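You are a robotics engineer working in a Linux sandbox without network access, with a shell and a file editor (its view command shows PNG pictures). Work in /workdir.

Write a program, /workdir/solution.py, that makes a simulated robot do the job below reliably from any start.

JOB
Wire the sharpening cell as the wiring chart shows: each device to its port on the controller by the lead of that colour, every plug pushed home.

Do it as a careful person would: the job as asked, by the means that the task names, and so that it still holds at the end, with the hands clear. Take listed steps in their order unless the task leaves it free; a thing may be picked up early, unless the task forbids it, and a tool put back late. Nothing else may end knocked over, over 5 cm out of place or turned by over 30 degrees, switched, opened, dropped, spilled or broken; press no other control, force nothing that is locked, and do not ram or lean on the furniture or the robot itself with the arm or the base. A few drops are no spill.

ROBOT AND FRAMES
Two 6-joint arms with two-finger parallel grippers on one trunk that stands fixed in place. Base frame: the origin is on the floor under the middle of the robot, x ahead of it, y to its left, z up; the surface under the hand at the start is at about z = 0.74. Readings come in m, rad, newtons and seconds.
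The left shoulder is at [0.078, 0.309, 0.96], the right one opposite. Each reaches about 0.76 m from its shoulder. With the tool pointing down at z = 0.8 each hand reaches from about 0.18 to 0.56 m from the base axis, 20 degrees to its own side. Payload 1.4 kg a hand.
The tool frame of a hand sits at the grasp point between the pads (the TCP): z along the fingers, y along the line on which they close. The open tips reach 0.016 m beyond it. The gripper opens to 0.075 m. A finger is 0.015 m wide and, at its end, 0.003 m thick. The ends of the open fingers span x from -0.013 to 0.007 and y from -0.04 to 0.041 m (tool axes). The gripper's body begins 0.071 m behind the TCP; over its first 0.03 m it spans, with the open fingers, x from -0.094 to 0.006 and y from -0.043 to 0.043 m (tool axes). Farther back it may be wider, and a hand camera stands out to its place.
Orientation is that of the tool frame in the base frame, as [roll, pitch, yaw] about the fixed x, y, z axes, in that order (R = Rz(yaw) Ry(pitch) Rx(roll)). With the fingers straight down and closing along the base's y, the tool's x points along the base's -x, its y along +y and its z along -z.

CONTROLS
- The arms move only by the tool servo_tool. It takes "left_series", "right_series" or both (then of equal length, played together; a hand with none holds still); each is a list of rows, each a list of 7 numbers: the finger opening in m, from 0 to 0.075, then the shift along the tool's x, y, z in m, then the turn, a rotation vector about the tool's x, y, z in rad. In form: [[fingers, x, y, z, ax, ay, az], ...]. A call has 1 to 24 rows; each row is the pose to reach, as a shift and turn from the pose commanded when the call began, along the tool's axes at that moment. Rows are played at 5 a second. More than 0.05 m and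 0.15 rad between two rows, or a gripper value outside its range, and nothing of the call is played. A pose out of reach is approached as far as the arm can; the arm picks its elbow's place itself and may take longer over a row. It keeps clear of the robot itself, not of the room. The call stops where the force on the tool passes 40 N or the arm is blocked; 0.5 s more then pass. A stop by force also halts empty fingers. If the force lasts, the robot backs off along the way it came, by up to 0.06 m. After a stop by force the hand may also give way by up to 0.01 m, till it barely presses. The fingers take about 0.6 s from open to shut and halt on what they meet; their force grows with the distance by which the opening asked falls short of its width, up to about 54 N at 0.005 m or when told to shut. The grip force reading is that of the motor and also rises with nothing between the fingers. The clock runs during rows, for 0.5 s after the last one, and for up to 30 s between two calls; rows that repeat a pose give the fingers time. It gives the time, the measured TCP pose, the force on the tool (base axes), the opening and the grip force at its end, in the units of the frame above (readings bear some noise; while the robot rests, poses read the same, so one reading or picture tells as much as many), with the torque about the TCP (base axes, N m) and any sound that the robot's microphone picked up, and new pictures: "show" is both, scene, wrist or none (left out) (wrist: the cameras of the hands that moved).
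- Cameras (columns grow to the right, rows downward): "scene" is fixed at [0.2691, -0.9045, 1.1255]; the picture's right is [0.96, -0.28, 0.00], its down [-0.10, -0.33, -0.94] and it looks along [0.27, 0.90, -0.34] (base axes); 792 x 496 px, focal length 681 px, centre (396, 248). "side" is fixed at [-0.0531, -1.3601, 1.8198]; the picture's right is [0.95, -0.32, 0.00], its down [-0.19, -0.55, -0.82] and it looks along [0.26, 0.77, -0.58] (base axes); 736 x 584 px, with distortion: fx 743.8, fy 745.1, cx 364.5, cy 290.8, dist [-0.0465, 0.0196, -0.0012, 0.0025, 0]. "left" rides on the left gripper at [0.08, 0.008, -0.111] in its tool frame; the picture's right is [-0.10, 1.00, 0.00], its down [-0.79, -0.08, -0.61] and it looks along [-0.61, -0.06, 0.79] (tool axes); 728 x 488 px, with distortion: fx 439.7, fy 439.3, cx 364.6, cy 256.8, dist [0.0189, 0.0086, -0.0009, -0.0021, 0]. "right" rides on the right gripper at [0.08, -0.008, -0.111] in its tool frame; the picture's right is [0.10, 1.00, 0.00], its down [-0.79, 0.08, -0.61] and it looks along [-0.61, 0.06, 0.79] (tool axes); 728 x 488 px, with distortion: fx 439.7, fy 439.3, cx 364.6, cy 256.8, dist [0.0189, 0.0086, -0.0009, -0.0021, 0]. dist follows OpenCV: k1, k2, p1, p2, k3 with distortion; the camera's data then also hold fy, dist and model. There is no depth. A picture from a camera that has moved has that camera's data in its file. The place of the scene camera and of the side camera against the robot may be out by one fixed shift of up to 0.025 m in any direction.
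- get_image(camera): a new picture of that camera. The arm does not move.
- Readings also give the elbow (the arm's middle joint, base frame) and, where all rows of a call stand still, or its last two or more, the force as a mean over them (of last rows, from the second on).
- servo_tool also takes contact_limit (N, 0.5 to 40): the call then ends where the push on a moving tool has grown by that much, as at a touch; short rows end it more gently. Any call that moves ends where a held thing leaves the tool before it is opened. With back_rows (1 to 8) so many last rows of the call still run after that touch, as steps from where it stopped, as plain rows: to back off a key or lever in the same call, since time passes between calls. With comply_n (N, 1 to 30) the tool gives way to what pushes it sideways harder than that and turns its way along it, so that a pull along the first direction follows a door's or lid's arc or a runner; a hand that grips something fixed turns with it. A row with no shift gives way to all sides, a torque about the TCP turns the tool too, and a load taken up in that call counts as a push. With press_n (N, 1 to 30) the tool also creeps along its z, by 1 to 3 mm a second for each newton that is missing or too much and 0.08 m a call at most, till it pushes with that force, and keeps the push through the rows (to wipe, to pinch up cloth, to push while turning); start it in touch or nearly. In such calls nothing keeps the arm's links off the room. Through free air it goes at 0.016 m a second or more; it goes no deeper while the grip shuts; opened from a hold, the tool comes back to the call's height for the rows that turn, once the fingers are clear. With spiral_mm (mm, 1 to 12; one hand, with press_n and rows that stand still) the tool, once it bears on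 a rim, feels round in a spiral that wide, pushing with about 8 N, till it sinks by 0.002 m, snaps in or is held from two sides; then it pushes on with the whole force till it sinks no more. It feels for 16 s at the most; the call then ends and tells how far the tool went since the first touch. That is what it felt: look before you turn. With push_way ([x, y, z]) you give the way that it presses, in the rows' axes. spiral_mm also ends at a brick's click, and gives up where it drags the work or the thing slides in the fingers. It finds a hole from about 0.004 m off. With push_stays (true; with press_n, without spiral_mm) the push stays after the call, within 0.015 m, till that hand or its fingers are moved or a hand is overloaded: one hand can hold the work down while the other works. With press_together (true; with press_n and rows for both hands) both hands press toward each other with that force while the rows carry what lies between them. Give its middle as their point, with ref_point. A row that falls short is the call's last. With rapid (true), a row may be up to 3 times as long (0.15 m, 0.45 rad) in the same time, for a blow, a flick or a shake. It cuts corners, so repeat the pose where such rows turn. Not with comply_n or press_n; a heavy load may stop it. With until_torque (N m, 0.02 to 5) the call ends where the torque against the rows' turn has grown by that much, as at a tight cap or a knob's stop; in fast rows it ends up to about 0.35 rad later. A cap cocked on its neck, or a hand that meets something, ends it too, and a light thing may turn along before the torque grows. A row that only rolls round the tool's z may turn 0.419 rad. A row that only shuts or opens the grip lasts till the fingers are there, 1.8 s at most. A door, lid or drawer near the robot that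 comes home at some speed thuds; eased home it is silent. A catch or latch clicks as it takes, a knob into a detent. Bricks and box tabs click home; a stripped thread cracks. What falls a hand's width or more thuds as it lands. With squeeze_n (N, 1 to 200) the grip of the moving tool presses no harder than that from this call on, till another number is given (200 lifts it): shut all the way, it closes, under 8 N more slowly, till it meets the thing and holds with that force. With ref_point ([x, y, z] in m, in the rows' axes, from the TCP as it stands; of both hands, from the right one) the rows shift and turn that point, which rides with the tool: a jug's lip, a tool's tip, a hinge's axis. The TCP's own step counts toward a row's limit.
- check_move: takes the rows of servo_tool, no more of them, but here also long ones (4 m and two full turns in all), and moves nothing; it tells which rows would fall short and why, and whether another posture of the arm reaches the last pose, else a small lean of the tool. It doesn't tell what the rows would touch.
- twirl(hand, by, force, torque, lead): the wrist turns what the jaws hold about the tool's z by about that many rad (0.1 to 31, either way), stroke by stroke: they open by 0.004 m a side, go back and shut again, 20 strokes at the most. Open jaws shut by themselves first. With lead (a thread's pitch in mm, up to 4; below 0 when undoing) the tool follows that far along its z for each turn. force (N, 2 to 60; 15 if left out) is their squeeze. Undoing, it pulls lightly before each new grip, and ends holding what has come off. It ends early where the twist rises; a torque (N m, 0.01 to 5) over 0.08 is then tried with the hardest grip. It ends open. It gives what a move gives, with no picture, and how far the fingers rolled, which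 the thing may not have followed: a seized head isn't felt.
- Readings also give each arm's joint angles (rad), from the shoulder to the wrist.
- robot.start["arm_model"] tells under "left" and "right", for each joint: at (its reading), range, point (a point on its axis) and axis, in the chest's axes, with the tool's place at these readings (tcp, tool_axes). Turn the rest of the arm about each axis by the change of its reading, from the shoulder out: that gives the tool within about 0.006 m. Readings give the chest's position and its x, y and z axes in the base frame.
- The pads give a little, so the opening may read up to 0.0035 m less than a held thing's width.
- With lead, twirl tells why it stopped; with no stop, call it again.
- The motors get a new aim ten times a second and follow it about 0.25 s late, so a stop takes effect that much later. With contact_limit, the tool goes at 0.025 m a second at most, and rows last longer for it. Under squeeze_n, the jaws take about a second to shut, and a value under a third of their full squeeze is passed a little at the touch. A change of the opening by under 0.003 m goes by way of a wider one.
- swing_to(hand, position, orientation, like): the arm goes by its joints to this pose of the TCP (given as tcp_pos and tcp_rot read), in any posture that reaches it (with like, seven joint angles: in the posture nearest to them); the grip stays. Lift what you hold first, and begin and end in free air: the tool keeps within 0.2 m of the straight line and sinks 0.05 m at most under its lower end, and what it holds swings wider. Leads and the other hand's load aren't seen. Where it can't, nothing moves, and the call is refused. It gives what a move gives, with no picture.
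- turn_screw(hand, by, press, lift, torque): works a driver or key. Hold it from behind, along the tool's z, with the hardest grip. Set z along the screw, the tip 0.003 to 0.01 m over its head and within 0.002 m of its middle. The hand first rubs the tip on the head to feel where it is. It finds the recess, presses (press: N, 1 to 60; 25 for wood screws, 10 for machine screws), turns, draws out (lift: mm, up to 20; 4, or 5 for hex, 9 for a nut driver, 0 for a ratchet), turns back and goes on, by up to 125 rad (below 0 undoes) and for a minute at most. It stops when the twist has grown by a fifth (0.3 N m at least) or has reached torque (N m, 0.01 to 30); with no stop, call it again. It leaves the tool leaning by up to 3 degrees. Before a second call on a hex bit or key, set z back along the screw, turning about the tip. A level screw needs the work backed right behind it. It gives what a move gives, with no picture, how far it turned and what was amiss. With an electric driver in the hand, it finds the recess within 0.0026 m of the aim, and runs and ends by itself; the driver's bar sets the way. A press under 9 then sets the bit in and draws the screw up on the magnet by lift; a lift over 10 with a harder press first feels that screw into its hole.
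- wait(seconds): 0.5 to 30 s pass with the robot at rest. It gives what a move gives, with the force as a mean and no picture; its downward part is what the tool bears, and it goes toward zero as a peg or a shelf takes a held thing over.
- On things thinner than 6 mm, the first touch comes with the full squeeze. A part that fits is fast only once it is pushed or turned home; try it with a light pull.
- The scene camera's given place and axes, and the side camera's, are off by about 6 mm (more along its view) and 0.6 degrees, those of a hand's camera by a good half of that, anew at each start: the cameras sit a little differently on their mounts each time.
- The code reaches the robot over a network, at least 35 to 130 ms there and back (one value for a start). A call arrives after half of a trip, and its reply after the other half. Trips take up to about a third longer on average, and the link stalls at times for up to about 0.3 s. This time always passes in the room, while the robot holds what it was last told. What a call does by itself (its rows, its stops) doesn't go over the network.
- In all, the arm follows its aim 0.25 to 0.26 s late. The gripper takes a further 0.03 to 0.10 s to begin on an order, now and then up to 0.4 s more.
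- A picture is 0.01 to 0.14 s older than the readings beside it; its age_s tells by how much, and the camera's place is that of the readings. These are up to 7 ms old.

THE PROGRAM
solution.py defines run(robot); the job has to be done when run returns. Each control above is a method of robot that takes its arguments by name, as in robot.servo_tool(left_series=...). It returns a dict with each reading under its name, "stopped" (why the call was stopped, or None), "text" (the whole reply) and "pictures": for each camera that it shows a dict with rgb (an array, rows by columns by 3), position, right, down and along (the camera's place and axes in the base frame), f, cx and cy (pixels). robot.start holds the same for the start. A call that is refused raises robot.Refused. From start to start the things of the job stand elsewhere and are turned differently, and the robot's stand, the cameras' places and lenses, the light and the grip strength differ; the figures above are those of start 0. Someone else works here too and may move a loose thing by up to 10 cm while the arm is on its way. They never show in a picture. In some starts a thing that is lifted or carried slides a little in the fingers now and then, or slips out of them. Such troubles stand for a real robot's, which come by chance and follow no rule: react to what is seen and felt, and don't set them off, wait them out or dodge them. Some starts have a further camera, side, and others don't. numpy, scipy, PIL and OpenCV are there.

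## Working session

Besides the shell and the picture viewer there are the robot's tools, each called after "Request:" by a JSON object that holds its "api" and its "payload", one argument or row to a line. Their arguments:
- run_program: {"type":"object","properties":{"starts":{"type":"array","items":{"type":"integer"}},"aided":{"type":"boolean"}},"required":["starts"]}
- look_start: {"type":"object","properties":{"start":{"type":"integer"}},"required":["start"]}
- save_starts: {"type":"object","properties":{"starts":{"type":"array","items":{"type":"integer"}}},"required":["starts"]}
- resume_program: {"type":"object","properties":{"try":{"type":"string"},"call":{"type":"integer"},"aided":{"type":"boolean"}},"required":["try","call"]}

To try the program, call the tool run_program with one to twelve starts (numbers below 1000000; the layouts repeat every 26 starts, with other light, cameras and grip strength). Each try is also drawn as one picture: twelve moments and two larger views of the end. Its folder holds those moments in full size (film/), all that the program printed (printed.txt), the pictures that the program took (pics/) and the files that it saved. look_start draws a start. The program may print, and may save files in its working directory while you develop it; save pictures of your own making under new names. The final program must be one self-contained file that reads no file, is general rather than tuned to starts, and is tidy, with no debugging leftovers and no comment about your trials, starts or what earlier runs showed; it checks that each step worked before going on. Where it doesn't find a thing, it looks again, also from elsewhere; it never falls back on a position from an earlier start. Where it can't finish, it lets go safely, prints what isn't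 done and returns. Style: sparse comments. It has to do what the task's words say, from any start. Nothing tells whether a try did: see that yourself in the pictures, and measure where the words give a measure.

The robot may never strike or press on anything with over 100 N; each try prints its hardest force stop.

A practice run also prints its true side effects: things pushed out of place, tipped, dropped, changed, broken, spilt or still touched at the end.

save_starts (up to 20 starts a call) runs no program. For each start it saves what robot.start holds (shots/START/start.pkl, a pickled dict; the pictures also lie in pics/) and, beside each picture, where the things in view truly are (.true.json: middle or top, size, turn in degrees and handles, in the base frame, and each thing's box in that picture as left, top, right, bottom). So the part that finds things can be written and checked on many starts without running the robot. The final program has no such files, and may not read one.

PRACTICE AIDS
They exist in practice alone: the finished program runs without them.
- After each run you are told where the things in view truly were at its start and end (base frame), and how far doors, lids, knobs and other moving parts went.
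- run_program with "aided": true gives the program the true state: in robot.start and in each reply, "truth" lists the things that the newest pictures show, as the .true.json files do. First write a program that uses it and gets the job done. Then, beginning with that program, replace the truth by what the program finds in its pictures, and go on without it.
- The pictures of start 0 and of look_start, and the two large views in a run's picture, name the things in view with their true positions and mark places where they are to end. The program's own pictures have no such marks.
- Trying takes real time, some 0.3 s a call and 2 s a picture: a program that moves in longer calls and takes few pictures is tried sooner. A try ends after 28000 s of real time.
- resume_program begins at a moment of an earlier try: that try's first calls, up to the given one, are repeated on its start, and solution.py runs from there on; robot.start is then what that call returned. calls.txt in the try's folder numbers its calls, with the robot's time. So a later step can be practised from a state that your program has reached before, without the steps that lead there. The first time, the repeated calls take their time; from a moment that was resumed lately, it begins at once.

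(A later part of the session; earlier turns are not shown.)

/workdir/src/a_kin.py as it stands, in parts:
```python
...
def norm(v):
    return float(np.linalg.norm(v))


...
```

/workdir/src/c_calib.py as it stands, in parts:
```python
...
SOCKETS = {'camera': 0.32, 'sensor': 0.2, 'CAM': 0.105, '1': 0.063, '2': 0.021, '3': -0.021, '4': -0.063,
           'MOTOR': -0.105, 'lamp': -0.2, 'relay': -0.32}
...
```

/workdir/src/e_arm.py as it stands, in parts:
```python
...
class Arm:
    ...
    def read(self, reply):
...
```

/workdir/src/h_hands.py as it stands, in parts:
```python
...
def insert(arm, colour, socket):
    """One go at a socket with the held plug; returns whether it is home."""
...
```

```bash
cd /workdir && cat src/i_job.py src/x_dev.py dev.py
```

```text
WIRING = {'green': ('2', 'lamp'), 'yellow': ('3', 'sensor'), 'blue': ('CAM', 'camera'), 'red': ('MOTOR', 'relay')}
# For the right or left hand: places from which to look for the controller, then poses in the row's frame.
FIRST_LOOKS = [(0.33, 0.05), (0.38, 0.0), (0.29, 0.0), (0.36, 0.14), (0.42, 0.08), (0.33, -0.08)]
LATER_LOOKS = [(0.02, 0.0, 0.9, -25, 25, 0), (-0.03, -0.04, 0.93, -30, 10, -20), (0.0, 0.05, 0.88, 10, 15, 15),
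               (0.0, 0.14, 0.95, -60, 0, 0), (0.0, 0.28, 0.95, 0, 10, 0)]
AROUND = np.array([[1, 0, 0], [0, 1, 0], [-1, 0, 0], [0, -1, 0]])
# Where to look for a lost plug, from the middle between its lead's sockets.
SEARCH = np.array([[0.17, 0, 0], [0.2, 0.17, 0], [0.2, -0.17, 0], [0, 0.08, 0], [0, -0.08, 0], [0.05, 0.3, 0],
                   [0.05, -0.3, 0]]) + (TABLE - TOP) * EZ


def distinct(places):
    kept = []
    for place in places:
        if all(norm(place - other) > 0.04 for other in kept):
            kept.append(place)
    return kept


class Job:
    def __init__(self, robot):
        start, hands = robot.start, ('left', 'right')
        chains = {hand: Chain(start['arm_model'][hand], np.round(start['chest position'], 3)) for hand in hands}
        views = {hand: View(start['pictures'][hand]) for hand in hands}
        self.cal = Calibration(chains, {hand: inv(chain.fk(chain.q0)) @ views[hand].T for hand, chain in chains.items()})
        for hand, view in views.items():
            self.cal.learn_tips(hand, view)
        self.room = Room(self.cal)
        self.arms = [Arm(robot, hand, chain, self.room) for hand, chain in chains.items()]
        self.arms[0].other, self.arms[1].other = self.arms[::-1]
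        self.seen = {colour: [] for colour in PLUGS}

    def study(self, arm, T):
        """Calibrates an arm on a picture from a pose; returns how many marks it showed."""
        arm.travel(T)
        view = arm.look()
        self.cal.learn_tips(arm.hand, view)
        return self.cal.learn(view)

    def survey(self):
        """Finds the row of boxes and calibrates both arms on it."""
        for arm in self.arms:
            park(arm)
        for arm in self.arms[::-1]:
            R = attitude(-20 * DEG * arm.side, 10 * DEG)
            if not any(self.study(arm, frame(R, [x, y * arm.side, 0.97])) for x, y in FIRST_LOOKS):
                raise Setback('the controller was not found')
            for x, y, z, yaw, lean, side in LATER_LOOKS:
                ahead, aside = grid((0, 0.03, -0.03), (0, 0.04, 0.08, 0.12, 0.16))
                places = np.c_[x + ahead, (y + aside) * arm.side, z + 0 * aside]
                poses = frame(attitude(arm.side * yaw * DEG, lean * DEG, arm.side * side * DEG), apply(self.cal.row, places))
                q = arm.postures(poses)
                cost = effort(arm, q) + 20 * np.hypot(ahead, aside)
                cost[arm.clearance(np.nan_to_num(q)) < 0.015] = np.inf
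                if np.isfinite(cost.min()):
                    self.study(arm, poses[cost.argmin()])
            park(arm)
        say('survey', self.cal.place, list(self.cal.tips), len(self.cal.sights))  #D

    def look_at(self, targets, distance, earlier=(), slant=0.0):
        """Looks at some places with the hand that sees them best, from another side than earlier pictures did."""
        centre = np.mean(targets, axis=0)
        earlier = [view for view in earlier if view.inside(view.project(centre), 20)]
        shun = [unit(centre - view.T[:3, 3]) for view in earlier]
        options = []
        for arm in self.arms:
            cost, T, _ = viewpoint(arm, np.array(targets), distance, shun, slant)
            options.append((cost + sum(view.hand != arm.hand for view in earlier[-1:]) + apart(arm.T, T)[0], arm, T))
        cost, arm, T = cheapest(options)
        if not np.isfinite(cost):
            return None
        park(arm.other)
        arm.opening = 0.0
        arm.travel(T)
        return arm.look()

    def order(self):
        """Looks over the table; returns the leads' colours, those that lie on others first."""
        above = set()
        for side in (-1, 1):
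            targets = [apply(self.cal.row, [x, side * y, TABLE]) for x in (0.14, 0.23, 0.32) for y in (0, 0.17, 0.34)]
            view = self.look_at(targets, 0.4)
            if view is not None:
                dump('over', view, 'red', [])  #D
                above |= overlaps(view, self.room)
                for colour, places in self.seen.items():
                    places += [view.on_level(uv, TABLE + 0.006) for uv in blobs(view, colour, self.room)]
        order, left = [], list(WIRING)
        while left:
            order.append(min(left, key=lambda colour: sum((other, colour) in above for other in left)))
            left.remove(order[-1])
        say('order', order, above, {c: len(distinct(p)) for c, p in self.seen.items()})  #D
        return order

    def open_sockets(self, colour):
        return [name for name in WIRING[colour] if name not in self.room.plugged]

    def middle(self, colour):
        return np.mean([self.cal.socket(name) for name in WIRING[colour]], axis=0)

    def find(self, colour):
        """A lead's loose plugs."""
        count = len(self.open_sockets(colour))
        search = list(self.middle(colour) + SEARCH)
        targets = distinct(self.seen[colour])[:count] or [search.pop(0)]
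        views, plugs, hints, chased = [], [], [], []
        for k in range(12):
            spread = 0.025 if hints or count == 2 else 0.07
            view = self.look_at([place + spread * way for place in targets for way in AROUND], 0.27, views)
            if view is not None:
                views.append(view)
                hints = find_plugs(views, colour, self.room, plugs)
                dump('find', view, colour, [inv(view.T) @ plug.pose for plug in plugs])  #D
                say('find', colour, k, view.hand, [fmt(plug.pose[:3, 3]) for plug in plugs], len(hints), truths(colour))  #D
            if len(plugs) >= count or plugs and k >= 2:
                break
            chased += targets
            hints = [place for place in hints if sum(norm(place - other) < 0.04 for other in chased) < 3]
            targets = distinct(hints + (targets if hints and k == 0 else []))[:count - len(plugs)]
            if not targets and view is not None:
                targets = [place for place in cable_end(view, colour, self.room, self.middle(colour))
                           if all(norm(place - other) > 0.06 for other in chased)]
            if not targets and not search:
                break
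            targets = targets or [search.pop(0)]
        self.seen[colour] = [plug.pose[:3, 3] for plug in plugs]
        if not plugs:
            raise Setback('no loose %s plug is in sight' % colour)
        return plugs

    def plan(self, colour, plugs):
        """Which plug goes to which socket, which arm picks it up, and whether by its front."""
        sockets, (grips, costs) = self.open_sockets(colour), rear_grips(colour)
        fits = {(arm, name): min((insertion(arm, name, colour, grips)[0] + costs).min(), 15)
                for arm in self.arms for name in sockets}
        options = []
        for plug, arm, front in product(plugs, self.arms, (True, False)):
            cost = picking(arm, plug, colour, front)[0]
            # The device comes first, since the lead's other plug gets dragged about and a port is easier to reach.
            options += [(cost + fits[arm.other if front else arm, name] + 5 * (name == WIRING[colour][0])
                         + 6 * abs(plug.pose[1, 3] - self.cal.socket(name)[1]), plug, name, arm, front) for name in sockets]
        cost, plug, socket, arm, front = cheapest(options)
        say('plan', colour, socket, cost, plug.pose[:3, 3], plug.pose[:3, 2], arm.hand, 'front' if front else 'rear')  #D
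        if not np.isfinite(cost):
            raise Setback('the %s plug is out of reach' % colour)
        return plug, socket, arm, front

    def connect(self, colour):
        """Puts one loose plug of a lead in one of its sockets."""
        plugs = self.find(colour)
        plug, socket, arm, front = self.plan(colour, plugs)
        others = [other.pose for other in plugs if other is not plug]
        ends = [self.cal.socket(name) + 0.06 * EZ for name in WIRING[colour] if name in self.room.plugged]
        arm.anchor = arm.other.anchor = ends[0] if ends else None
        anchor = (ends + [apply(P, TAIL) for P in others + [plug.pose]])[0]
        spot = np.r_[(plug.pose[:2, 3] + self.cal.socket(socket)[:2]) / 2, 0.91]
        pick(arm, colour, plug, front)
        for _ in range(3):
            if insertion(arm, socket, colour, arm.plug[None])[0][0] < 12:
                break
            hand_over(arm, colour, socket, spot, anchor)
            arm = arm.other
        job_save(self, colour=colour, socket=socket, hand=arm.hand)  #D
        if not any(insert(arm, colour, socket) for _ in range(3)):
            raise Setback('the %s plug did not go into %s' % (colour, socket))
        axes = (arm.T @ arm.plug)[:3, :3]
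        self.room.plugged[socket] = Seat(colour, np.arctan2(-axes[0, 1], axes[1, 1]))
        self.room.tried.clear()
        self.seen[colour] = [P[:3, 3] for P in others]
        let_go(arm)
        say('DONE', colour, socket)  #D

    def recover(self, colour):
        """Lays down what a hand still holds and takes both hands away."""
        holder = next((arm for arm in self.arms if arm.plug is not None and arm.gap > 0.0015), None)
        for arm in sorted(self.arms, key=lambda arm: arm is holder):
            for attempt in range(4):
                try:
                    if arm is holder and arm.plug is not None and attempt < 3:
                        lay_down(arm, colour, self.middle(colour))
                        self.seen[colour].insert(0, np.r_[arm.T[:2, 3], TABLE])
                    elif arm.T[2, 3] < 1.0:
                        arm.plug = None
                        arm.grip(max(arm.opening, arm.gap + RELEASE), 3)
                        arm.withdraw(0.02, 0.02)
                    park(arm)
                    break
                except Setback:
                    say('in recover:', sys.exc_info()[1])  #D
                    arm.withdraw(0.015, 0.025)
            arm.plug = None

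    def inspect(self):
        """Looks at the seated plugs, and counts those as loose that are not seen upright in their sockets."""
        for group in (('camera', 'sensor'), ('CAM', '1', '2', '3', '4', 'MOTOR'), ('lamp', 'relay')):
            doubted, views = [name for name in group if name in self.room.plugged], []
            while doubted and len(views) < 3:
                view = self.look_at([self.cal.socket(name) + 0.015 * EZ for name in doubted], 0.24, views, 40 * DEG)
                if view is None:
                    break
                views.append(view)
                self.cal.learn(view)
                doubted = [name for name in doubted if not stands(view, name, self.room)]
                dump('check', view, 'red', [])  #D
            for name in doubted:
                say('NOT SEATED', name)  #D
                self.seen[self.room.plugged.pop(name).colour].insert(0, self.cal.socket(name))

    def wire(self):
        order = self.order()
        for _ in range(4):
            for colour in order:
                setbacks = 0
                while self.open_sockets(colour) and setbacks < 4:
                    try:
                        job_save(self, colour=colour, order=order)  #D
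                        self.connect(colour)
                    except Setback:
                        say('SETBACK', colour, sys.exc_info()[1])  #D
                        setbacks += 1
                        self.recover(colour)
            self.inspect()
            if not any(self.open_sockets(colour) for colour in order):
                break
            if CALLS[0] > 1500: break  #D


def run(robot):
    robot = Spy(robot)  #D
    job = Job(robot)
    job.survey()
    job.wire()
    for arm in job.arms:
        park(arm)
    print('plugged:', sorted(job.room.plugged))
    say('END', TIMES)  #D
import pickle, time, sys
TIMES={}
np.set_printoptions(precision=3,suppress=True,linewidth=200)
NUM=[0]; LOG=[]
def show(v): return (255*np.clip(v.rgb*.75,0,1)**.8).astype(np.uint8)
def fmt(a):
    if isinstance(a,(float,np.floating)): return '%.4g'%a if abs(a)<.1 else '%.2f'%a
    if isinstance(a,np.ndarray) and a.dtype.kind=='f': return '('+' '.join(('%.3f' if np.abs(a).max()<1.001 else '%.1f')%x for x in a.ravel())+')'
    return str(a)
def say(*a):
    t=CALLS[0] if 'CALLS' in globals() else 0
    with open('log.txt','a') as f: f.write('%4d '%t+' '.join(fmt(x) for x in a)+'\n')
def gripinfo(H):
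    phi,s=grip_of(H); R=turns(-EY,phi)@H[:3,:3]; off=(PAD-H[:3,3])@np.cross(EY,H[:3,2])
    return '[phi %.1f psi %.0f s %.1f off %.1f y %.1f]'%(phi/DEG,np.arctan2(R[1,0],R[0,0])/DEG,s*1e3,off*1e3,H[1,3]*1e3)
def draw_plug(im,v,colour,C,col=(255,0,255)):
    half,pin,_=PLUGS[colour]
    p,n,rad=plug_outline(v,colour,C); P=apply(C,p); uv=v.pixels(P)+n*(rad*v.f[0]/P[:,2])[:,None]
    for u in np.vstack([uv,v.pixels(apply(C,[[0,0,half[2]+pin]]))]):
        if v.inside(u,1): im[int(round(u[1])),int(round(u[0]))]=col
    return im
def crop(im,u,r=90,k=2):
    return cv2.resize(cv2.getRectSubPix(im,(2*r,2*r),(float(round(u[0]))+.5,float(round(u[1]))+.5)),None,fx=k,fy=k,interpolation=cv2.INTER_NEAREST)
def put(n,im): cv2.imwrite(n+'.jpg',im[...,::-1],[1,93])
def dump(tag,views,colour,Cs=None,marks=()):
    n='d%04d_%s'%(CALLS[0],tag)
    with open('views.pkl','ab') as f: pickle.dump((tag,colour,Cs,[{k:getattr(v,k,None) for k in ('call','hand','T','tool','mount','fitted','q','way','hands')} for v in (views if isinstance(views,list) else [views])]),f)
    if Cs is not None:
        im=show(views)
        for C in Cs:
            try: draw_plug(im,views,colour,C)
            except Exception: pass
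        return put(n,im)
    o=[]
    for v in views if isinstance(views,list) else [views]:
        im=show(v)
        try:
            draw_plug(im,v,colour,v.fitted)
            for m in marks:
                u=np.round(v.project(m)).astype(int)
                if v.inside(u,1): im[u[1],u[0]]=(0,255,255)
            o.append(crop(im,np.clip(v.pixels(v.fitted[:3,3]),90,v.size-90)))
        except Exception: o.append(cv2.resize(im,(360,360)))
    put(n,np.hstack(o))
VERBOSE=[0]; TRUTH=[None]; CALLS=[0]
def truthof(view,P,colour):
    T=TRUTH[0]
    if not T: return ''
    T=[t for t in (T['things'] if isinstance(T,dict) else T) if t['name']==colour+' plug']
    if not T: return ''
    half,pin,_=PLUGS[colour]; c=apply(P,[0,0,pin/2-.005])
    t=min(T,key=lambda t:norm(t['centre']-c))
    return 'TRUE %s tilt %s yaw %s'%(fmt((c-t['centre'])*1e3),t.get('tilt'),t.get('yaw'))
def truths(colour):
    T=TRUTH[0]
    if not T: return ''
    return 'TRUE '+' '.join('%s t%s y%s z%s'%(t['centre'],t.get('tilt'),t.get('yaw'),t.get('foot_top_z')) for t in (T['things'] if isinstance(T,dict) else T) if t['name']==colour+' plug')
T0=time.time()
class Spy:
    def __init__(s,robot): s.r=robot; s.start=robot.start; s.Refused=robot.Refused
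    def __getattr__(s,n):
        def f(**k):
            t0=time.time()
            try: r=getattr(s.r,n)(**k)
            except s.Refused as e: say('   ! REFUSED',n,str(e)[:150]); raise
            CALLS[0]+=1; TIMES[n]=round(TIMES.get(n,0)+time.time()-t0,1); TIMES['cpu']=round(time.process_time()); TIMES['sim']=r.get('time_s'); TIMES['wall']=round(time.time()-T0)
            if r.get('truth'): TRUTH[0]=r['truth']
            ex={a[:22]:str(b)[:110] for a,b in r.items() if 'out of reach' in a or 'sound' in a or 'heard' in a or 'micro' in a}
            if ex or r.get('stopped'): say('   !',n,r.get('stopped'),ex)
            return r
        return f
def job_save(job,name=None,**kw):
    rs=[a.robot for a in job.arms]
    for a in job.arms: a.robot=None; a.reply={k:v for k,v in a.reply.items() if k!='pictures'}
    d=lambda o:{k:v for k,v in o.__dict__.items()}
    S=dict(cal={k:v for k,v in d(job.cal).items() if k!='chains'},chains={h:d(c) for h,c in job.cal.chains.items()},room=dict(tried=job.room.tried,plugged={k:tuple(v) for k,v in job.room.plugged.items()}),
        arms=[{k:v for k,v in d(a).items() if k not in('chain','cal','room','other')} for a in job.arms],job={k:v for k,v in d(job).items() if k not in('cal','room','arms','robot')},calls=CALLS[0],kw=kw)
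    pickle.dump(S,open(name or 's%04d.pkl'%CALLS[0],'wb'))
    for a,r in zip(job.arms,rs): a.robot=r
def job_load(robot,name):
    S=pickle.load(open(name,'rb'))
    def mk(C,d): o=C.__new__(C); o.__dict__.update(d); return o
    job=mk(Job,S['job']); job.robot=robot; job.cal=mk(Calibration,S['cal']); job.cal.chains={h:mk(Chain,c) for h,c in S['chains'].items()}
    job.room=mk(Room,S['room']); job.room.cal=job.cal; job.room.plugged={k:Seat(*v) for k,v in job.room.plugged.items()}; job.arms=[mk(Arm,a) for a in S['arms']]
    for a,b in zip(job.arms,job.arms[::-1]): a.robot,a.chain,a.cal,a.room,a.other=robot,job.cal.chains[a.hand],job.cal,job.room,b
    CALLS[0]=S['calls']; return job,S['kw']
import glob,json,time
from mont import *
for f in sorted(glob.glob('/workdir/src/[a-w]_*.py')): exec(compile(open(f).read(),f,'exec'))
say=lambda *a:None
np.set_printoptions(precision=4,suppress=True,linewidth=170)
def truth(s):
    T={}
    for c in ['scene','right','left','side']:
        for t in json.load(open(f'/workdir/shots/{s}/pics/000_{c}.true.json'))['things']:
            if 'plug' in t['name']: T[(t['name'].split()[0],tuple(t['centre']))]=t
    return T
def show(v): return (255*np.clip(v.rgb*.75,0,1)**.8).astype(np.uint8)
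def meas(r,h): return frame(Rot.from_euler('xyz',r[h+'_tcp_rot']).as_matrix(),r[h+'_tcp_pos'])
from PIL import Image
def dumps(run,tags=None):
    out=[]
    with open(f'/workdir/runs/{run}/views.pkl','rb') as f:
        while True:
            try: d=pickle.load(f)
            except EOFError: break
            if tags is None or d[0] in tags: out.append(d)
    return out
def view_of(run,d):
    calls=[int(l.split()[0]) for l in open(f'/workdir/runs/{run}/calls.txt') if 'get_image' in l]
    files=sorted((f for f in glob.glob(f'/workdir/runs/{run}/pics/*.png') if '/000_' not in f),key=lambda f:int(f.split('/')[-1].split('_')[0]))
    n=files[len(files)-len(calls)+calls.index(d['call'])][:-4]
    p=json.load(open(n+'.json')); p['rgb']=np.array(Image.open(n+'.png').convert('RGB'))
    v=View(p); v.__dict__.update(d); return v
def wrap(a): return (a+np.pi)%(2*np.pi)-np.pi
def lying(colour, place, yaw, level=TABLE):
    along = np.array([np.cos(yaw), np.sin(yaw), 0])
    return frame(np.c_[EZ, np.cross(along, EZ), along], [place[0], place[1], level + PLUGS[colour][0][0]])


import pickle
def state(run,call):
    f=[f for f in sorted(glob.glob(f'/workdir/runs/{run}/s*.pkl')) if int(f[-8:-4])<=call][-1]
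    ns=dict(globals()); exec(open('/workdir/src/x_dev.py').read(),ns)
    return ns['job_load'](None,f)[0]
def view_at(run,call):
    for d in dumps(run):
        for v in d[3]:
            if v['call']==call: return view_of(run,v)
def draw_plug(im,v,colour,C,col=(255,0,255)):
    half,pin,_=PLUGS[colour]
    p,n,rad=plug_outline(v,colour,C); P=apply(C,p); uv=v.pixels(P)+n*(rad*v.f[0]/P[:,2])[:,None]
    for u in np.vstack([uv,v.pixels(apply(C,[[0,0,half[2]+pin]]))]):
        if v.inside(u,1): im[int(round(u[1])),int(round(u[0]))]=col
    return im
def crop(im,u,r=90,k=2):
    return cv2.resize(cv2.getRectSubPix(im,(2*r,2*r),(float(round(u[0]))+.5,float(round(u[1]))+.5)),None,fx=k,fy=k,interpolation=cv2.INTER_NEAREST)
def grey3(m): return np.repeat((np.clip(m,0,1)*255).astype(np.uint8)[...,None],3,2)
```

```bash
cd /workdir && cat tmp/t6.py; grep -E "order|SETBACK|RETAKE|DONE|NOT SEATED|END|recover|stopped|slid|lay down|plan" runs/029*12/log.txt | cut -c1-170; cat l.py pics.py sub.py
```

```text
import sys; sys.path.insert(0,'/workdir')
from dev import *
o=[]
for run,call,c,p in (('029_start1',149,'green',[.588,-.139,.747]),('029_start2',489,'blue',[.508,.176,.746]),('029_start2',491,'blue',[.508,.176,.746]),('029_start2',515,'blue',[.517,.19,.746])):
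    job=state(run,call); v=view_at(run,call); u=v.project(np.array(p))
    print(call,u,blobs(v,c,job.room))
    k=np.round(u).astype(int); print(v.hue[k[1],k[0]],v.sat[k[1],k[0]],v.val[k[1],k[0]])
    o+=[crop(show(v),u,50,4),crop(grey3(v.tint(c)),u,50,4),crop(grey3(lead_mask(v,c,job.room)),u,50,4),crop(grey3(v.sat),u,50,4)]
save('tmp/m.png',mont(o,4,1200))
  33 order ['green', 'yellow', 'blue', 'red'] set() {'red': 1, 'yellow': 2, 'green': 2, 'blue': 2}
  38 plan green lamp 4.92 (0.504 -0.149 0.747) (-0.993 -0.120 0.000) right rear
  70 in hand: slid? 0.59 [phi -164.9 psi -90 s 12.4 off 1.4 y 0.3]
 132 DONE green lamp
 137 plan green 2 7.95 (0.529 -0.369 0.747) (0.205 -0.979 0.000) right front
 208 DONE green 2
 212 plan yellow sensor 2.25 (0.588 -0.113 0.747) (-0.990 -0.143 0.000) right front
 277 DONE yellow sensor
 281 plan yellow 3 10.80 (0.489 0.045 0.754) (-0.160 -0.714 0.681) right front
 285 SETBACK yellow the yellow plug is out of reach
 294 plan yellow 3 17.00 (0.488 0.052 0.747) (0.164 -0.986 0.000) right front
 319 SETBACK yellow the fingers do not get down to the yellow plug
 327 plan yellow 3 20.19 (0.494 0.049 0.736) (-0.225 -0.562 0.796) right front
 331 SETBACK yellow the yellow plug is no longer where it was
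 339 plan yellow 3 9.82 (0.489 0.042 0.755) (-0.294 -0.341 0.893) left front
import sys,re
run,a,b=sys.argv[1],int(sys.argv[2]),int(sys.argv[3]); skip=sys.argv[4] if len(sys.argv)>4 else '^$'
for l in open(f'/workdir/runs/{run}/log.txt'):
    if a<=int(l.split()[0])<=b and not re.search(skip,l): print(l.rstrip()[:190])
import sys,glob,cv2
from mont import *
# pics.py run cols width call...
run=sys.argv[1]
calls=[int(l.split()[0]) for l in open(f'/workdir/runs/{run}/calls.txt') if 'get_image' in l]
files=sorted((f for f in glob.glob(f'/workdir/runs/{run}/pics/*.png') if '/000_' not in f),key=lambda f:int(f.split('/')[-1].split('_')[0]))
files=files[len(files)-len(calls):]; o=[]
for a in sys.argv[4:]:
    lo,_,hi=a.partition('-')
    for c,f in zip(calls,files):
        if int(lo)<=c<=int(hi or lo):
            i=cv2.imread(f)[...,::-1].copy(); cv2.putText(i,'%d %s'%(c,f.split('_')[-1][:-4]),(4,26),0,.9,(255,0,255),2,cv2.LINE_AA); o.append(i)
save('/workdir/tmp/m.png',mont(o,int(sys.argv[2]),int(sys.argv[3])))
def sub(f,a,b):
    f='/workdir/src/'+f
    s=open(f).read()
    assert s.count(a)==1,(f,s.count(a),a)
    open(f,'w').write(s.replace(a,b))
def part(f,a,b,new):
    f='/workdir/src/'+f
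    s=open(f).read(); i=s.index(a); j=s.index(b,i+1) if b else len(s)
    open(f,'w').write(s[:i]+new+s[j:])
```

View /workdir/tmp/m.png

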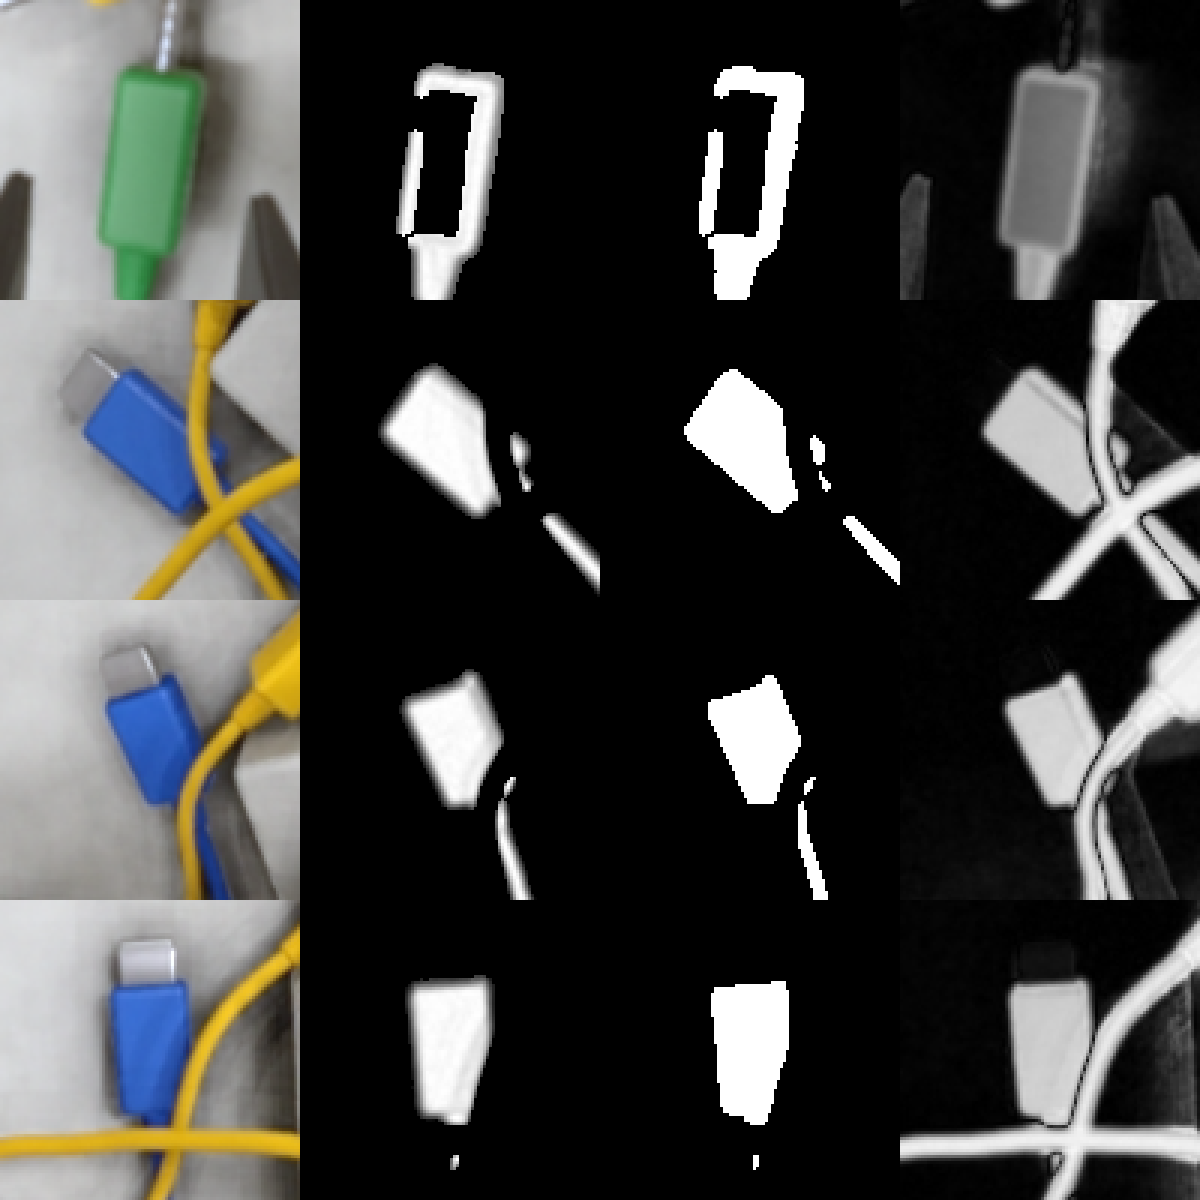

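```bash
cd /workdir && python3 l.py 029_start12 277 345 'settle' | cut -c1-170; python3 pics.py 029_start12 3 1500 279-340
```

```text
 277 DONE yellow sensor
 279 find yellow 0 left [] 1 TRUE [0.5, 0.051, 0.747] t88 y-80.0 z[0.739, 0.755] [0.405, 0.07, 0.782] t0 y-20.0 z[0.756, 0.807]
 281   fit 0.67 (0.494 0.048 0.742) (-0.160 -0.714 0.681) (-0.689 0.248)
 281 find yellow 1 left ['(0.489 0.045 0.754)'] 0 TRUE [0.5, 0.051, 0.747] t88 y-80.0 z[0.739, 0.755] [0.405, 0.07, 0.782] t0 y-20.0 z[0.756, 0.807]
 281 plan yellow 3 10.80 (0.489 0.045 0.754) (-0.160 -0.714 0.681) right front
 282 aim 3.60 [phi 180.0 psi 180 s 11.5 off 0.0 y -2.6] skew 13.00 tilt -5.05 q2 1.31
 285   again 0.71 (0.492 0.045 0.751) (0.177 -0.984 -0.032) (0.017 0.999)
 285 SETBACK yellow the yellow plug is out of reach
 291 find yellow 0 left [] 1 TRUE [0.5, 0.051, 0.747] t88 y-80.0 z[0.739, 0.755] [0.405, 0.07, 0.782] t0 y-20.0 z[0.756, 0.807]
 294   fit 0.80 (0.488 0.050 0.745) (0.164 -0.986 0.019) (-1.000 0.000)
 294 find yellow 1 left ['(0.488 0.052 0.747)'] 0 TRUE [0.5, 0.051, 0.747] t88 y-80.0 z[0.739, 0.755] [0.405, 0.07, 0.782] t0 y-20.0 z[0.756, 0.807]
 294 plan yellow 3 17.00 (0.488 0.052 0.747) (0.164 -0.986 0.000) right front
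 296 aim 9.76 [phi -135.0 psi -15 s 11.5 off -5.3 y 1.2] skew -13.00 tilt 14.61 q2 1.16
 299   again 0.80 (0.493 0.053 0.741) (0.158 -0.987 -0.018) (-1.000 -0.023)
 299 aim 9.83 [phi -135.0 psi -15 s 11.5 off -5.3 y 1.2] skew -13.00 tilt 14.61 q2 1.15
 308 low (-2.3 3.0 -0.2) 0.85 0.15 TRUE (-10.5 1.5 -0.7) tilt 88 yaw -80.0
 319 touch (-0.5 -2.5 27.0)
 319 SETBACK yellow the fingers do not get down to the yellow plug
 325 find yellow 0 left [] 1 TRUE [0.5, 0.051, 0.747] t88 y-80.0 z[0.739, 0.755] [0.405, 0.07, 0.782] t0 y-20.0 z[0.756, 0.807]
 327   fit 0.79 (0.494 0.049 0.736) (-0.225 -0.562 0.796) (-0.502 0.339)
 327 find yellow 1 left ['(0.494 0.049 0.736)'] 0 TRUE [0.5, 0.051, 0.747] t88 y-80.0 z[0.739, 0.755] [0.405, 0.07, 0.782] t0 y-20.0 z[0.756, 0.807]
 327 plan yellow 3 20.19 (0.494 0.049 0.736) (-0.225 -0.562 0.796) right front
 328 aim 12.97 [phi 180.0 psi -73 s 16.1 off 1.0 y 4.1] skew -26.00 tilt 9.51 q2 0.78
 331 SETBACK yellow the yellow plug is no longer where it was
 337 find yellow 0 left [] 1 TRUE [0.5, 0.051, 0.747] t88 y-80.0 z[0.739, 0.755] [0.405, 0.07, 0.782] t0 y-20.0 z[0.756, 0.807]
 339   fit 0.72 (0.493 0.046 0.742) (-0.294 -0.341 0.893) (-0.294 0.341)
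 339 find yellow 1 left ['(0.489 0.042 0.755)'] 0 TRUE [0.5, 0.051, 0.747] t88 y-80.0 z[0.739, 0.755] [0.405, 0.07, 0.782] t0 y-20.0 z[0.756, 0.807]
 339 plan yellow 3 9.82 (0.489 0.042 0.755) (-0.294 -0.341 0.893) left front
 339 aim 3.62 [phi -160.0 psi -15 s 11.5 off -0.0 y 2.6] skew -13.00 tilt 11.19 q2 1.14
 342   again 0.69 (0.496 0.045 0.739) (-0.332 -0.197 0.923) (-0.167 0.347)
```

View /workdir/tmp/m.png

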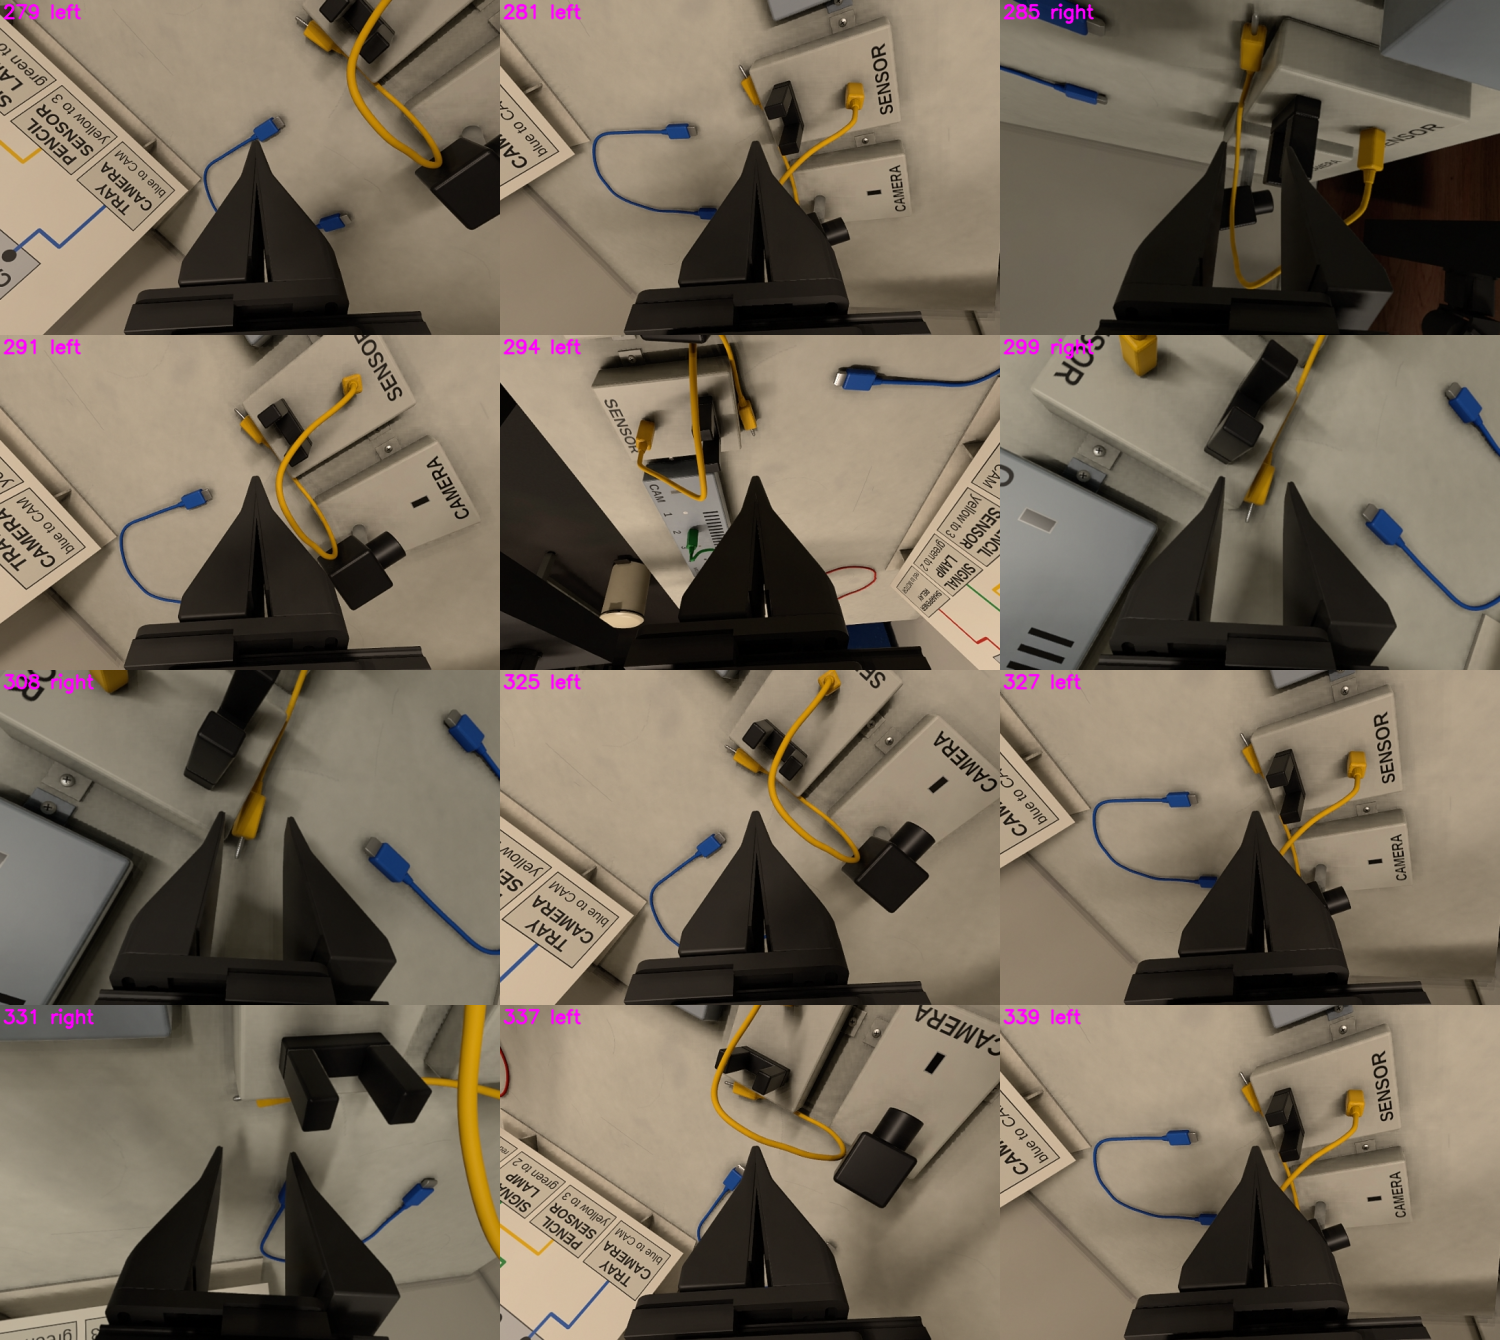

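```bash
cd /workdir && python3 l.py 029_start12 209 277 'settle|lower|push|hole|fit' | cut -c1-200; python3 pics.py 029_start12 4 1600 210-279; ls runs/029_start12/pics | head; ls runs/029_start12/film
```

```text
 210 find yellow 0 left [] 2 TRUE [0.58, 0.024, 0.746] t90 y-82.0 z[0.74, 0.753] [0.6, -0.114, 0.746] t90 y-82.0 z[0.74, 0.753]
 212 find yellow 1 left ['(0.569 0.024 0.747)', '(0.588 -0.113 0.747)'] 0 TRUE [0.58, 0.024, 0.746] t90 y-82.0 z[0.74, 0.753] [0.6, -0.114, 0.746] t90 y-82.0 z[0.74, 0.753]
 212 plan yellow sensor 2.25 (0.588 -0.113 0.747) (-0.990 -0.143 0.000) right front
 213 aim 1.10 [phi 115.0 psi 180 s 11.5 off 2.0 y 0.0] skew 2.307e-16 tilt -7.017e-15 q2 1.16
 216   again 1.03 (0.590 -0.116 0.746) (-0.991 -0.130 0.034) (-0.999 -0.009)
 216 aim 1.10 [phi 115.0 psi 180 s 11.5 off 2.0 y 0.0] skew 7.123e-16 tilt -7.017e-15 q2 1.16
 218 low (-3.1 2.4 -0.1) 1.00 0 TRUE (-15.8 0.2 0.5) tilt 90 yaw -82.0
 221 touch (0.847 0.619 -0.318)
 222 shut right [phi 115.2 psi -180 s 10.5 off 1.7 y -0.6] 0.0116 None
 224 in hand right [phi 115.2 psi -180 s 10.5 off 1.7 y -0.0] -> [phi 115.5 psi 180 s 11.1 off 0.8 y 0.0] 0.86 0.0116 TRUE (-15.2 1.3 1.9) tilt 90 yaw -82.0
 224 meet right 2.11 (0.482 -0.041 0.915) (-0.487 -0.834 -0.258) [phi 25.0 psi 90 s -5.5 off 0.0 y 0.0] q2 1.46 1.23
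 227 in hand right [phi 115.5 psi 180 s 11.1 off 0.8 y 0.0] -> [phi 115.5 psi -180 s 11.2 off 0.8 y -0.0] 0.86 0.0116 TRUE (-9.1 -4.4 1.0) tilt 74 yaw -26.0
 230 take (-2.8 0.3 -3.4) 1.62 0.56 0 TRUE (-6.1 -2.2 1.5) tilt 74 yaw -26.0
 232 take (0.7 0.4 -1.1) 0.63 0.57 0 TRUE (-6.7 -1.0 1.5) tilt 74 yaw -26.0
 236 at (0.435 -0.008 0.186) giver moved 0.23
 237 shut left [phi 25.2 psi 90 s -5.9 off -0.3 y -0.0] 0.0122 None
 242 in hand left [phi 25.2 psi 90 s -5.9 off -0.3 y 0.0] -> [phi 25.2 psi 90 s -6.0 off -0.4 y -0.2] 0.92 0.0122 TRUE (-6.1 -1.2 1.2) tilt 74 yaw -26.0
 242 insert yellow sensor left 0.10 q2 1.98
 245 in hand left [phi 25.2 psi 90 s -6.0 off -0.4 y -0.2] -> [phi 25.3 psi 90 s -5.9 off -0.3 y -0.2] 0.92 0.0122 TRUE (-8.0 0.5 -0.3) tilt 1 yaw -20.0
 253 in hand left [phi 25.3 psi 90 s -5.9 off -0.3 y -0.2] -> [phi 25.3 psi 90 s -5.9 off -0.4 y -0.1] 0.92 0.0122 TRUE (-9.6 0.5 -0.5) tilt 1 yaw -20.0
 271    ! servo_tool None {'heard': 'snap'}
 277 DONE yellow sensor
000_left.json
000_left.png
000_right.json
000_right.png
000_scene.json
000_scene.png
000_side.json
000_side.png
005_right.json
005_right.png
00_0s.png
01_25s.png
02_50s.png
03_76s.png
04_106s.png
05_136s.png
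06_174s.png
07_218s.png
08_272s.png
09_343s.png
10_425s.png
11_502s.png
```

View /workdir/tmp/m.png

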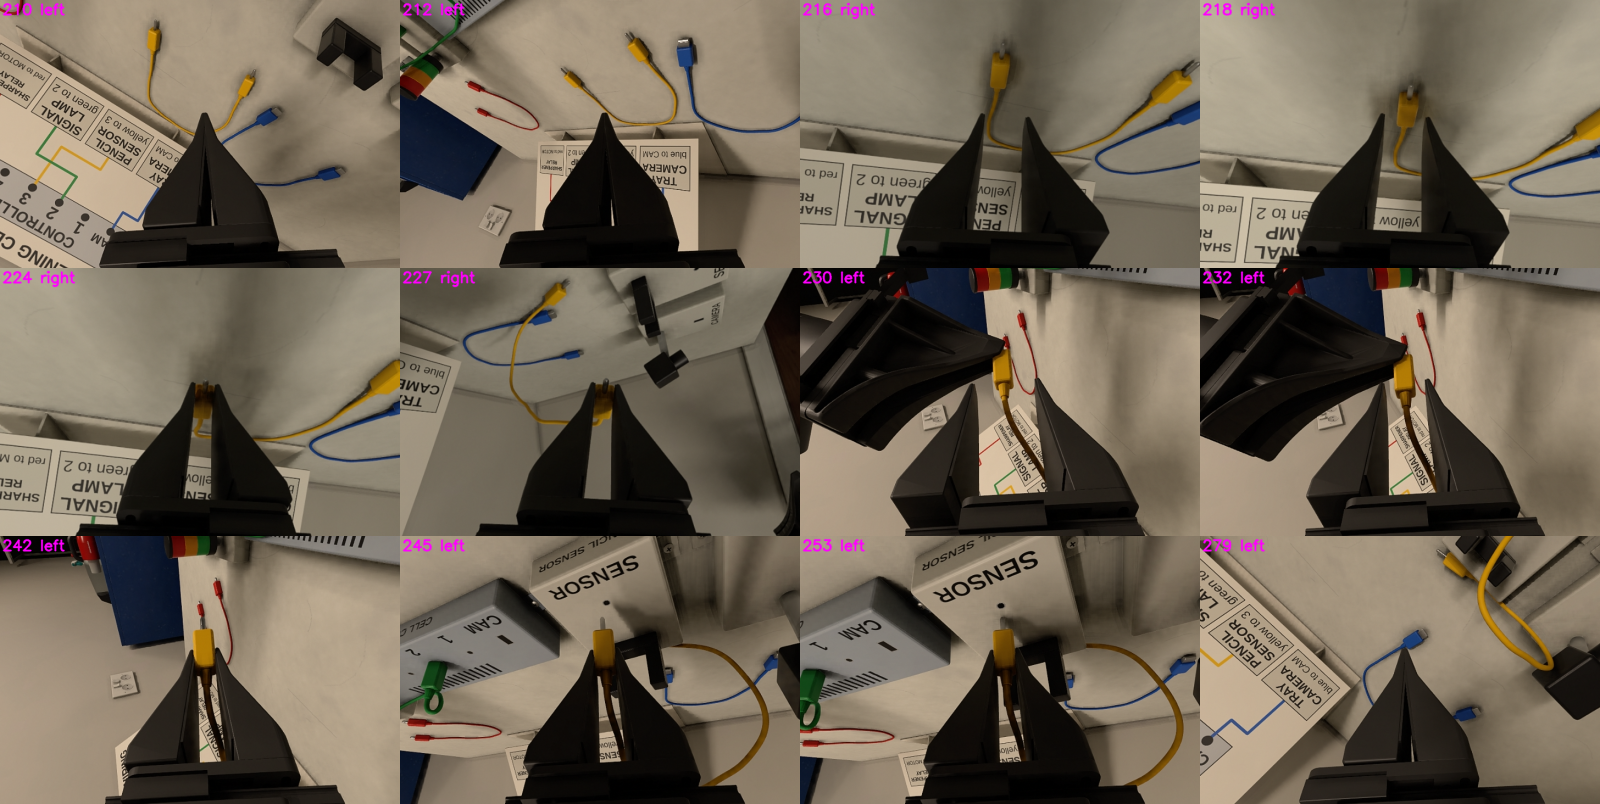

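```bash
cd /workdir && cat > tmp/land.py <<'E'
import sys,re,glob
sys.path.insert(0,'/workdir')
from dev import *
for d in sorted(glob.glob('/workdir/runs/02[1-9]_*')):
    try: L=open(d+'/log.txt').read().splitlines()
    except: continue
    row=None; first={}; last={}
    for l in L:
        w=l.split(); n=[float(x) for x in re.findall(r'-?\d+\.\d+',l)]
        if w[1]=='survey': row=np.array(n[:2])
        if w[1]=='find': last[w[2]]=l
        if w[1]=='plan':
            c=w[2]; p=np.array(n[1:4]); a=np.array(n[4:7])
            if c in first and first[c][0]=='done':
                s=first[c][1]; sock=row+[0,SOCKETS[s]]
                print(d[-11:],c,s,'p1',first[c][2][:2]-row,'other',first[c][3],'-> rel socket',(p[:2]-sock).round(3),'d %.3f'%norm(p[:2]-sock),'z',p[2],'dir',a.round(1))
                first[c]=('x',)
            elif c not in first or first[c][0]=='try':
                q=np.array([float(x) for x in re.findall(r'-?\d+\.\d+',last[c].split('TRUE')[0])]).reshape(-1,3)
                o=max(q,key=lambda x:norm(x-p)); first[c]=('try',w[3],p,(o-p)[:2].round(2))
        if w[1]=='DONE' and w[2] in first and first[w[2]][0]=='try': first[w[2]]=('done',)+first[w[2]][1:]
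E
python3 tmp/land.py 2>&1 | cut -c1-190
```

```text
/021_start0 green lamp p1 [ 0.153 -0.125] other [-0.01  0.14] -> rel socket [0.091 0.115] d 0.147 z 0.747 dir [-0.4  0.9  0. ]
/021_start0 yellow sensor p1 [0.147 0.195] other [ 0.01 -0.14] -> rel socket [ 0.125 -0.094] d 0.156 z 0.747 dir [-0.2 -1.   0. ]
/021_start0 blue camera p1 [0.231 0.224] other [-0.04  0.14] -> rel socket [0.176 0.018] d 0.177 z 0.745 dir [ 0.9 -0.4 -0. ]
/021_start0 red relay p1 [ 0.237 -0.211] other [-0.44  0.54] -> rel socket [0.136 0.023] d 0.138 z 0.747 dir [0.5 0.8 0. ]
/021_start1 green lamp p1 [ 0.194 -0.135] other [0.06 0.14] -> rel socket [0.145 0.124] d 0.191 z 0.746 dir [-0.5  0.9 -0. ]
/021_start1 yellow sensor p1 [0.121 0.038] other [0. 0.] -> rel socket [ 0.125 -0.199] d 0.235 z 0.747 dir [ 0.3 -0.9 -0. ]
/021_start1 red relay p1 [ 0.133 -0.196] other [0. 0.] -> rel socket [ 0.128 -0.097] d 0.161 z 0.747 dir [-0.3 -0.9  0. ]
/021_start2 green lamp p1 [0.198 0.   ] other [ 0.03 -0.14] -> rel socket [0.172 0.024] d 0.174 z 0.747 dir [ 1.  -0.2 -0. ]
/021_start2 red relay p1 [ 0.174 -0.204] other [0. 0.] -> rel socket [ 0.154 -0.056] d 0.164 z 0.747 dir [ 0.9  0.4 -0. ]
/021_start3 green lamp p1 [ 0.188 -0.017] other [ 0.03 -0.13] -> rel socket [0.217 0.052] d 0.223 z 0.746 dir [ 1.  -0.3 -0. ]
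/021_start3 blue camera p1 [0.184 0.196] other [0.07 0.12] -> rel socket [0.2   0.012] d 0.200 z 0.745 dir [ 0.7  0.7 -0. ]
/021_start3 red relay p1 [ 0.169 -0.311] other [-0.03  0.14] -> rel socket [0.129 0.162] d 0.207 z 0.747 dir [ 0.1  1.  -0. ]
/029_start1 green lamp p1 [ 0.196 -0.137] other [0.06 0.14] -> rel socket [0.182 0.091] d 0.203 z 0.747 dir [0.1 1.  0. ]
/029_start1 red relay p1 [ 0.149 -0.245] other [ 0.01 -0.14] -> rel socket [ 0.154 -0.102] d 0.185 z 0.747 dir [ 0.2 -1.   0. ]
/029_start1 yellow sensor p1 [0.12  0.042] other [ 0.05 -0.11] -> rel socket [ 0.141 -0.202] d 0.246 z 0.747 dir [ 0.5 -0.9  0. ]
/029_start1 blue camera p1 [0.117 0.248] other [0.06 0.01] -> rel socket [ 0.127 -0.155] d 0.200 z 0.745 dir [1.  0.3 0. ]
029_start12 green lamp p1 [ 0.11  -0.018] other [ 0.02 -0.14] -> rel socket [ 0.135 -0.038] d 0.140 z 0.747 dir [ 0.2 -1.   0. ]
029_start12 yellow sensor p1 [0.194 0.018] other [-0.02  0.14] -> rel socket [ 0.095 -0.024] d 0.098 z 0.754 dir [-0.2 -0.7  0.7]
/029_start2 yellow sensor p1 [ 0.228 -0.045] other [-0.03  0.13] -> rel socket [ 0.062 -0.057] d 0.084 z 0.748 dir [-0.9 -0.4  0. ]
/029_start2 green lamp p1 [ 0.227 -0.139] other [-0.03  0.14] -> rel socket [0.123 0.07 ] d 0.142 z 0.748 dir [-0.6  0.8  0. ]
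/029_start2 blue camera p1 [0.194 0.289] other [-0.06 -0.13] -> rel socket [ 0.109 -0.169] d 0.201 z 0.743 dir [ 0.1 -0.6 -0.8]
```

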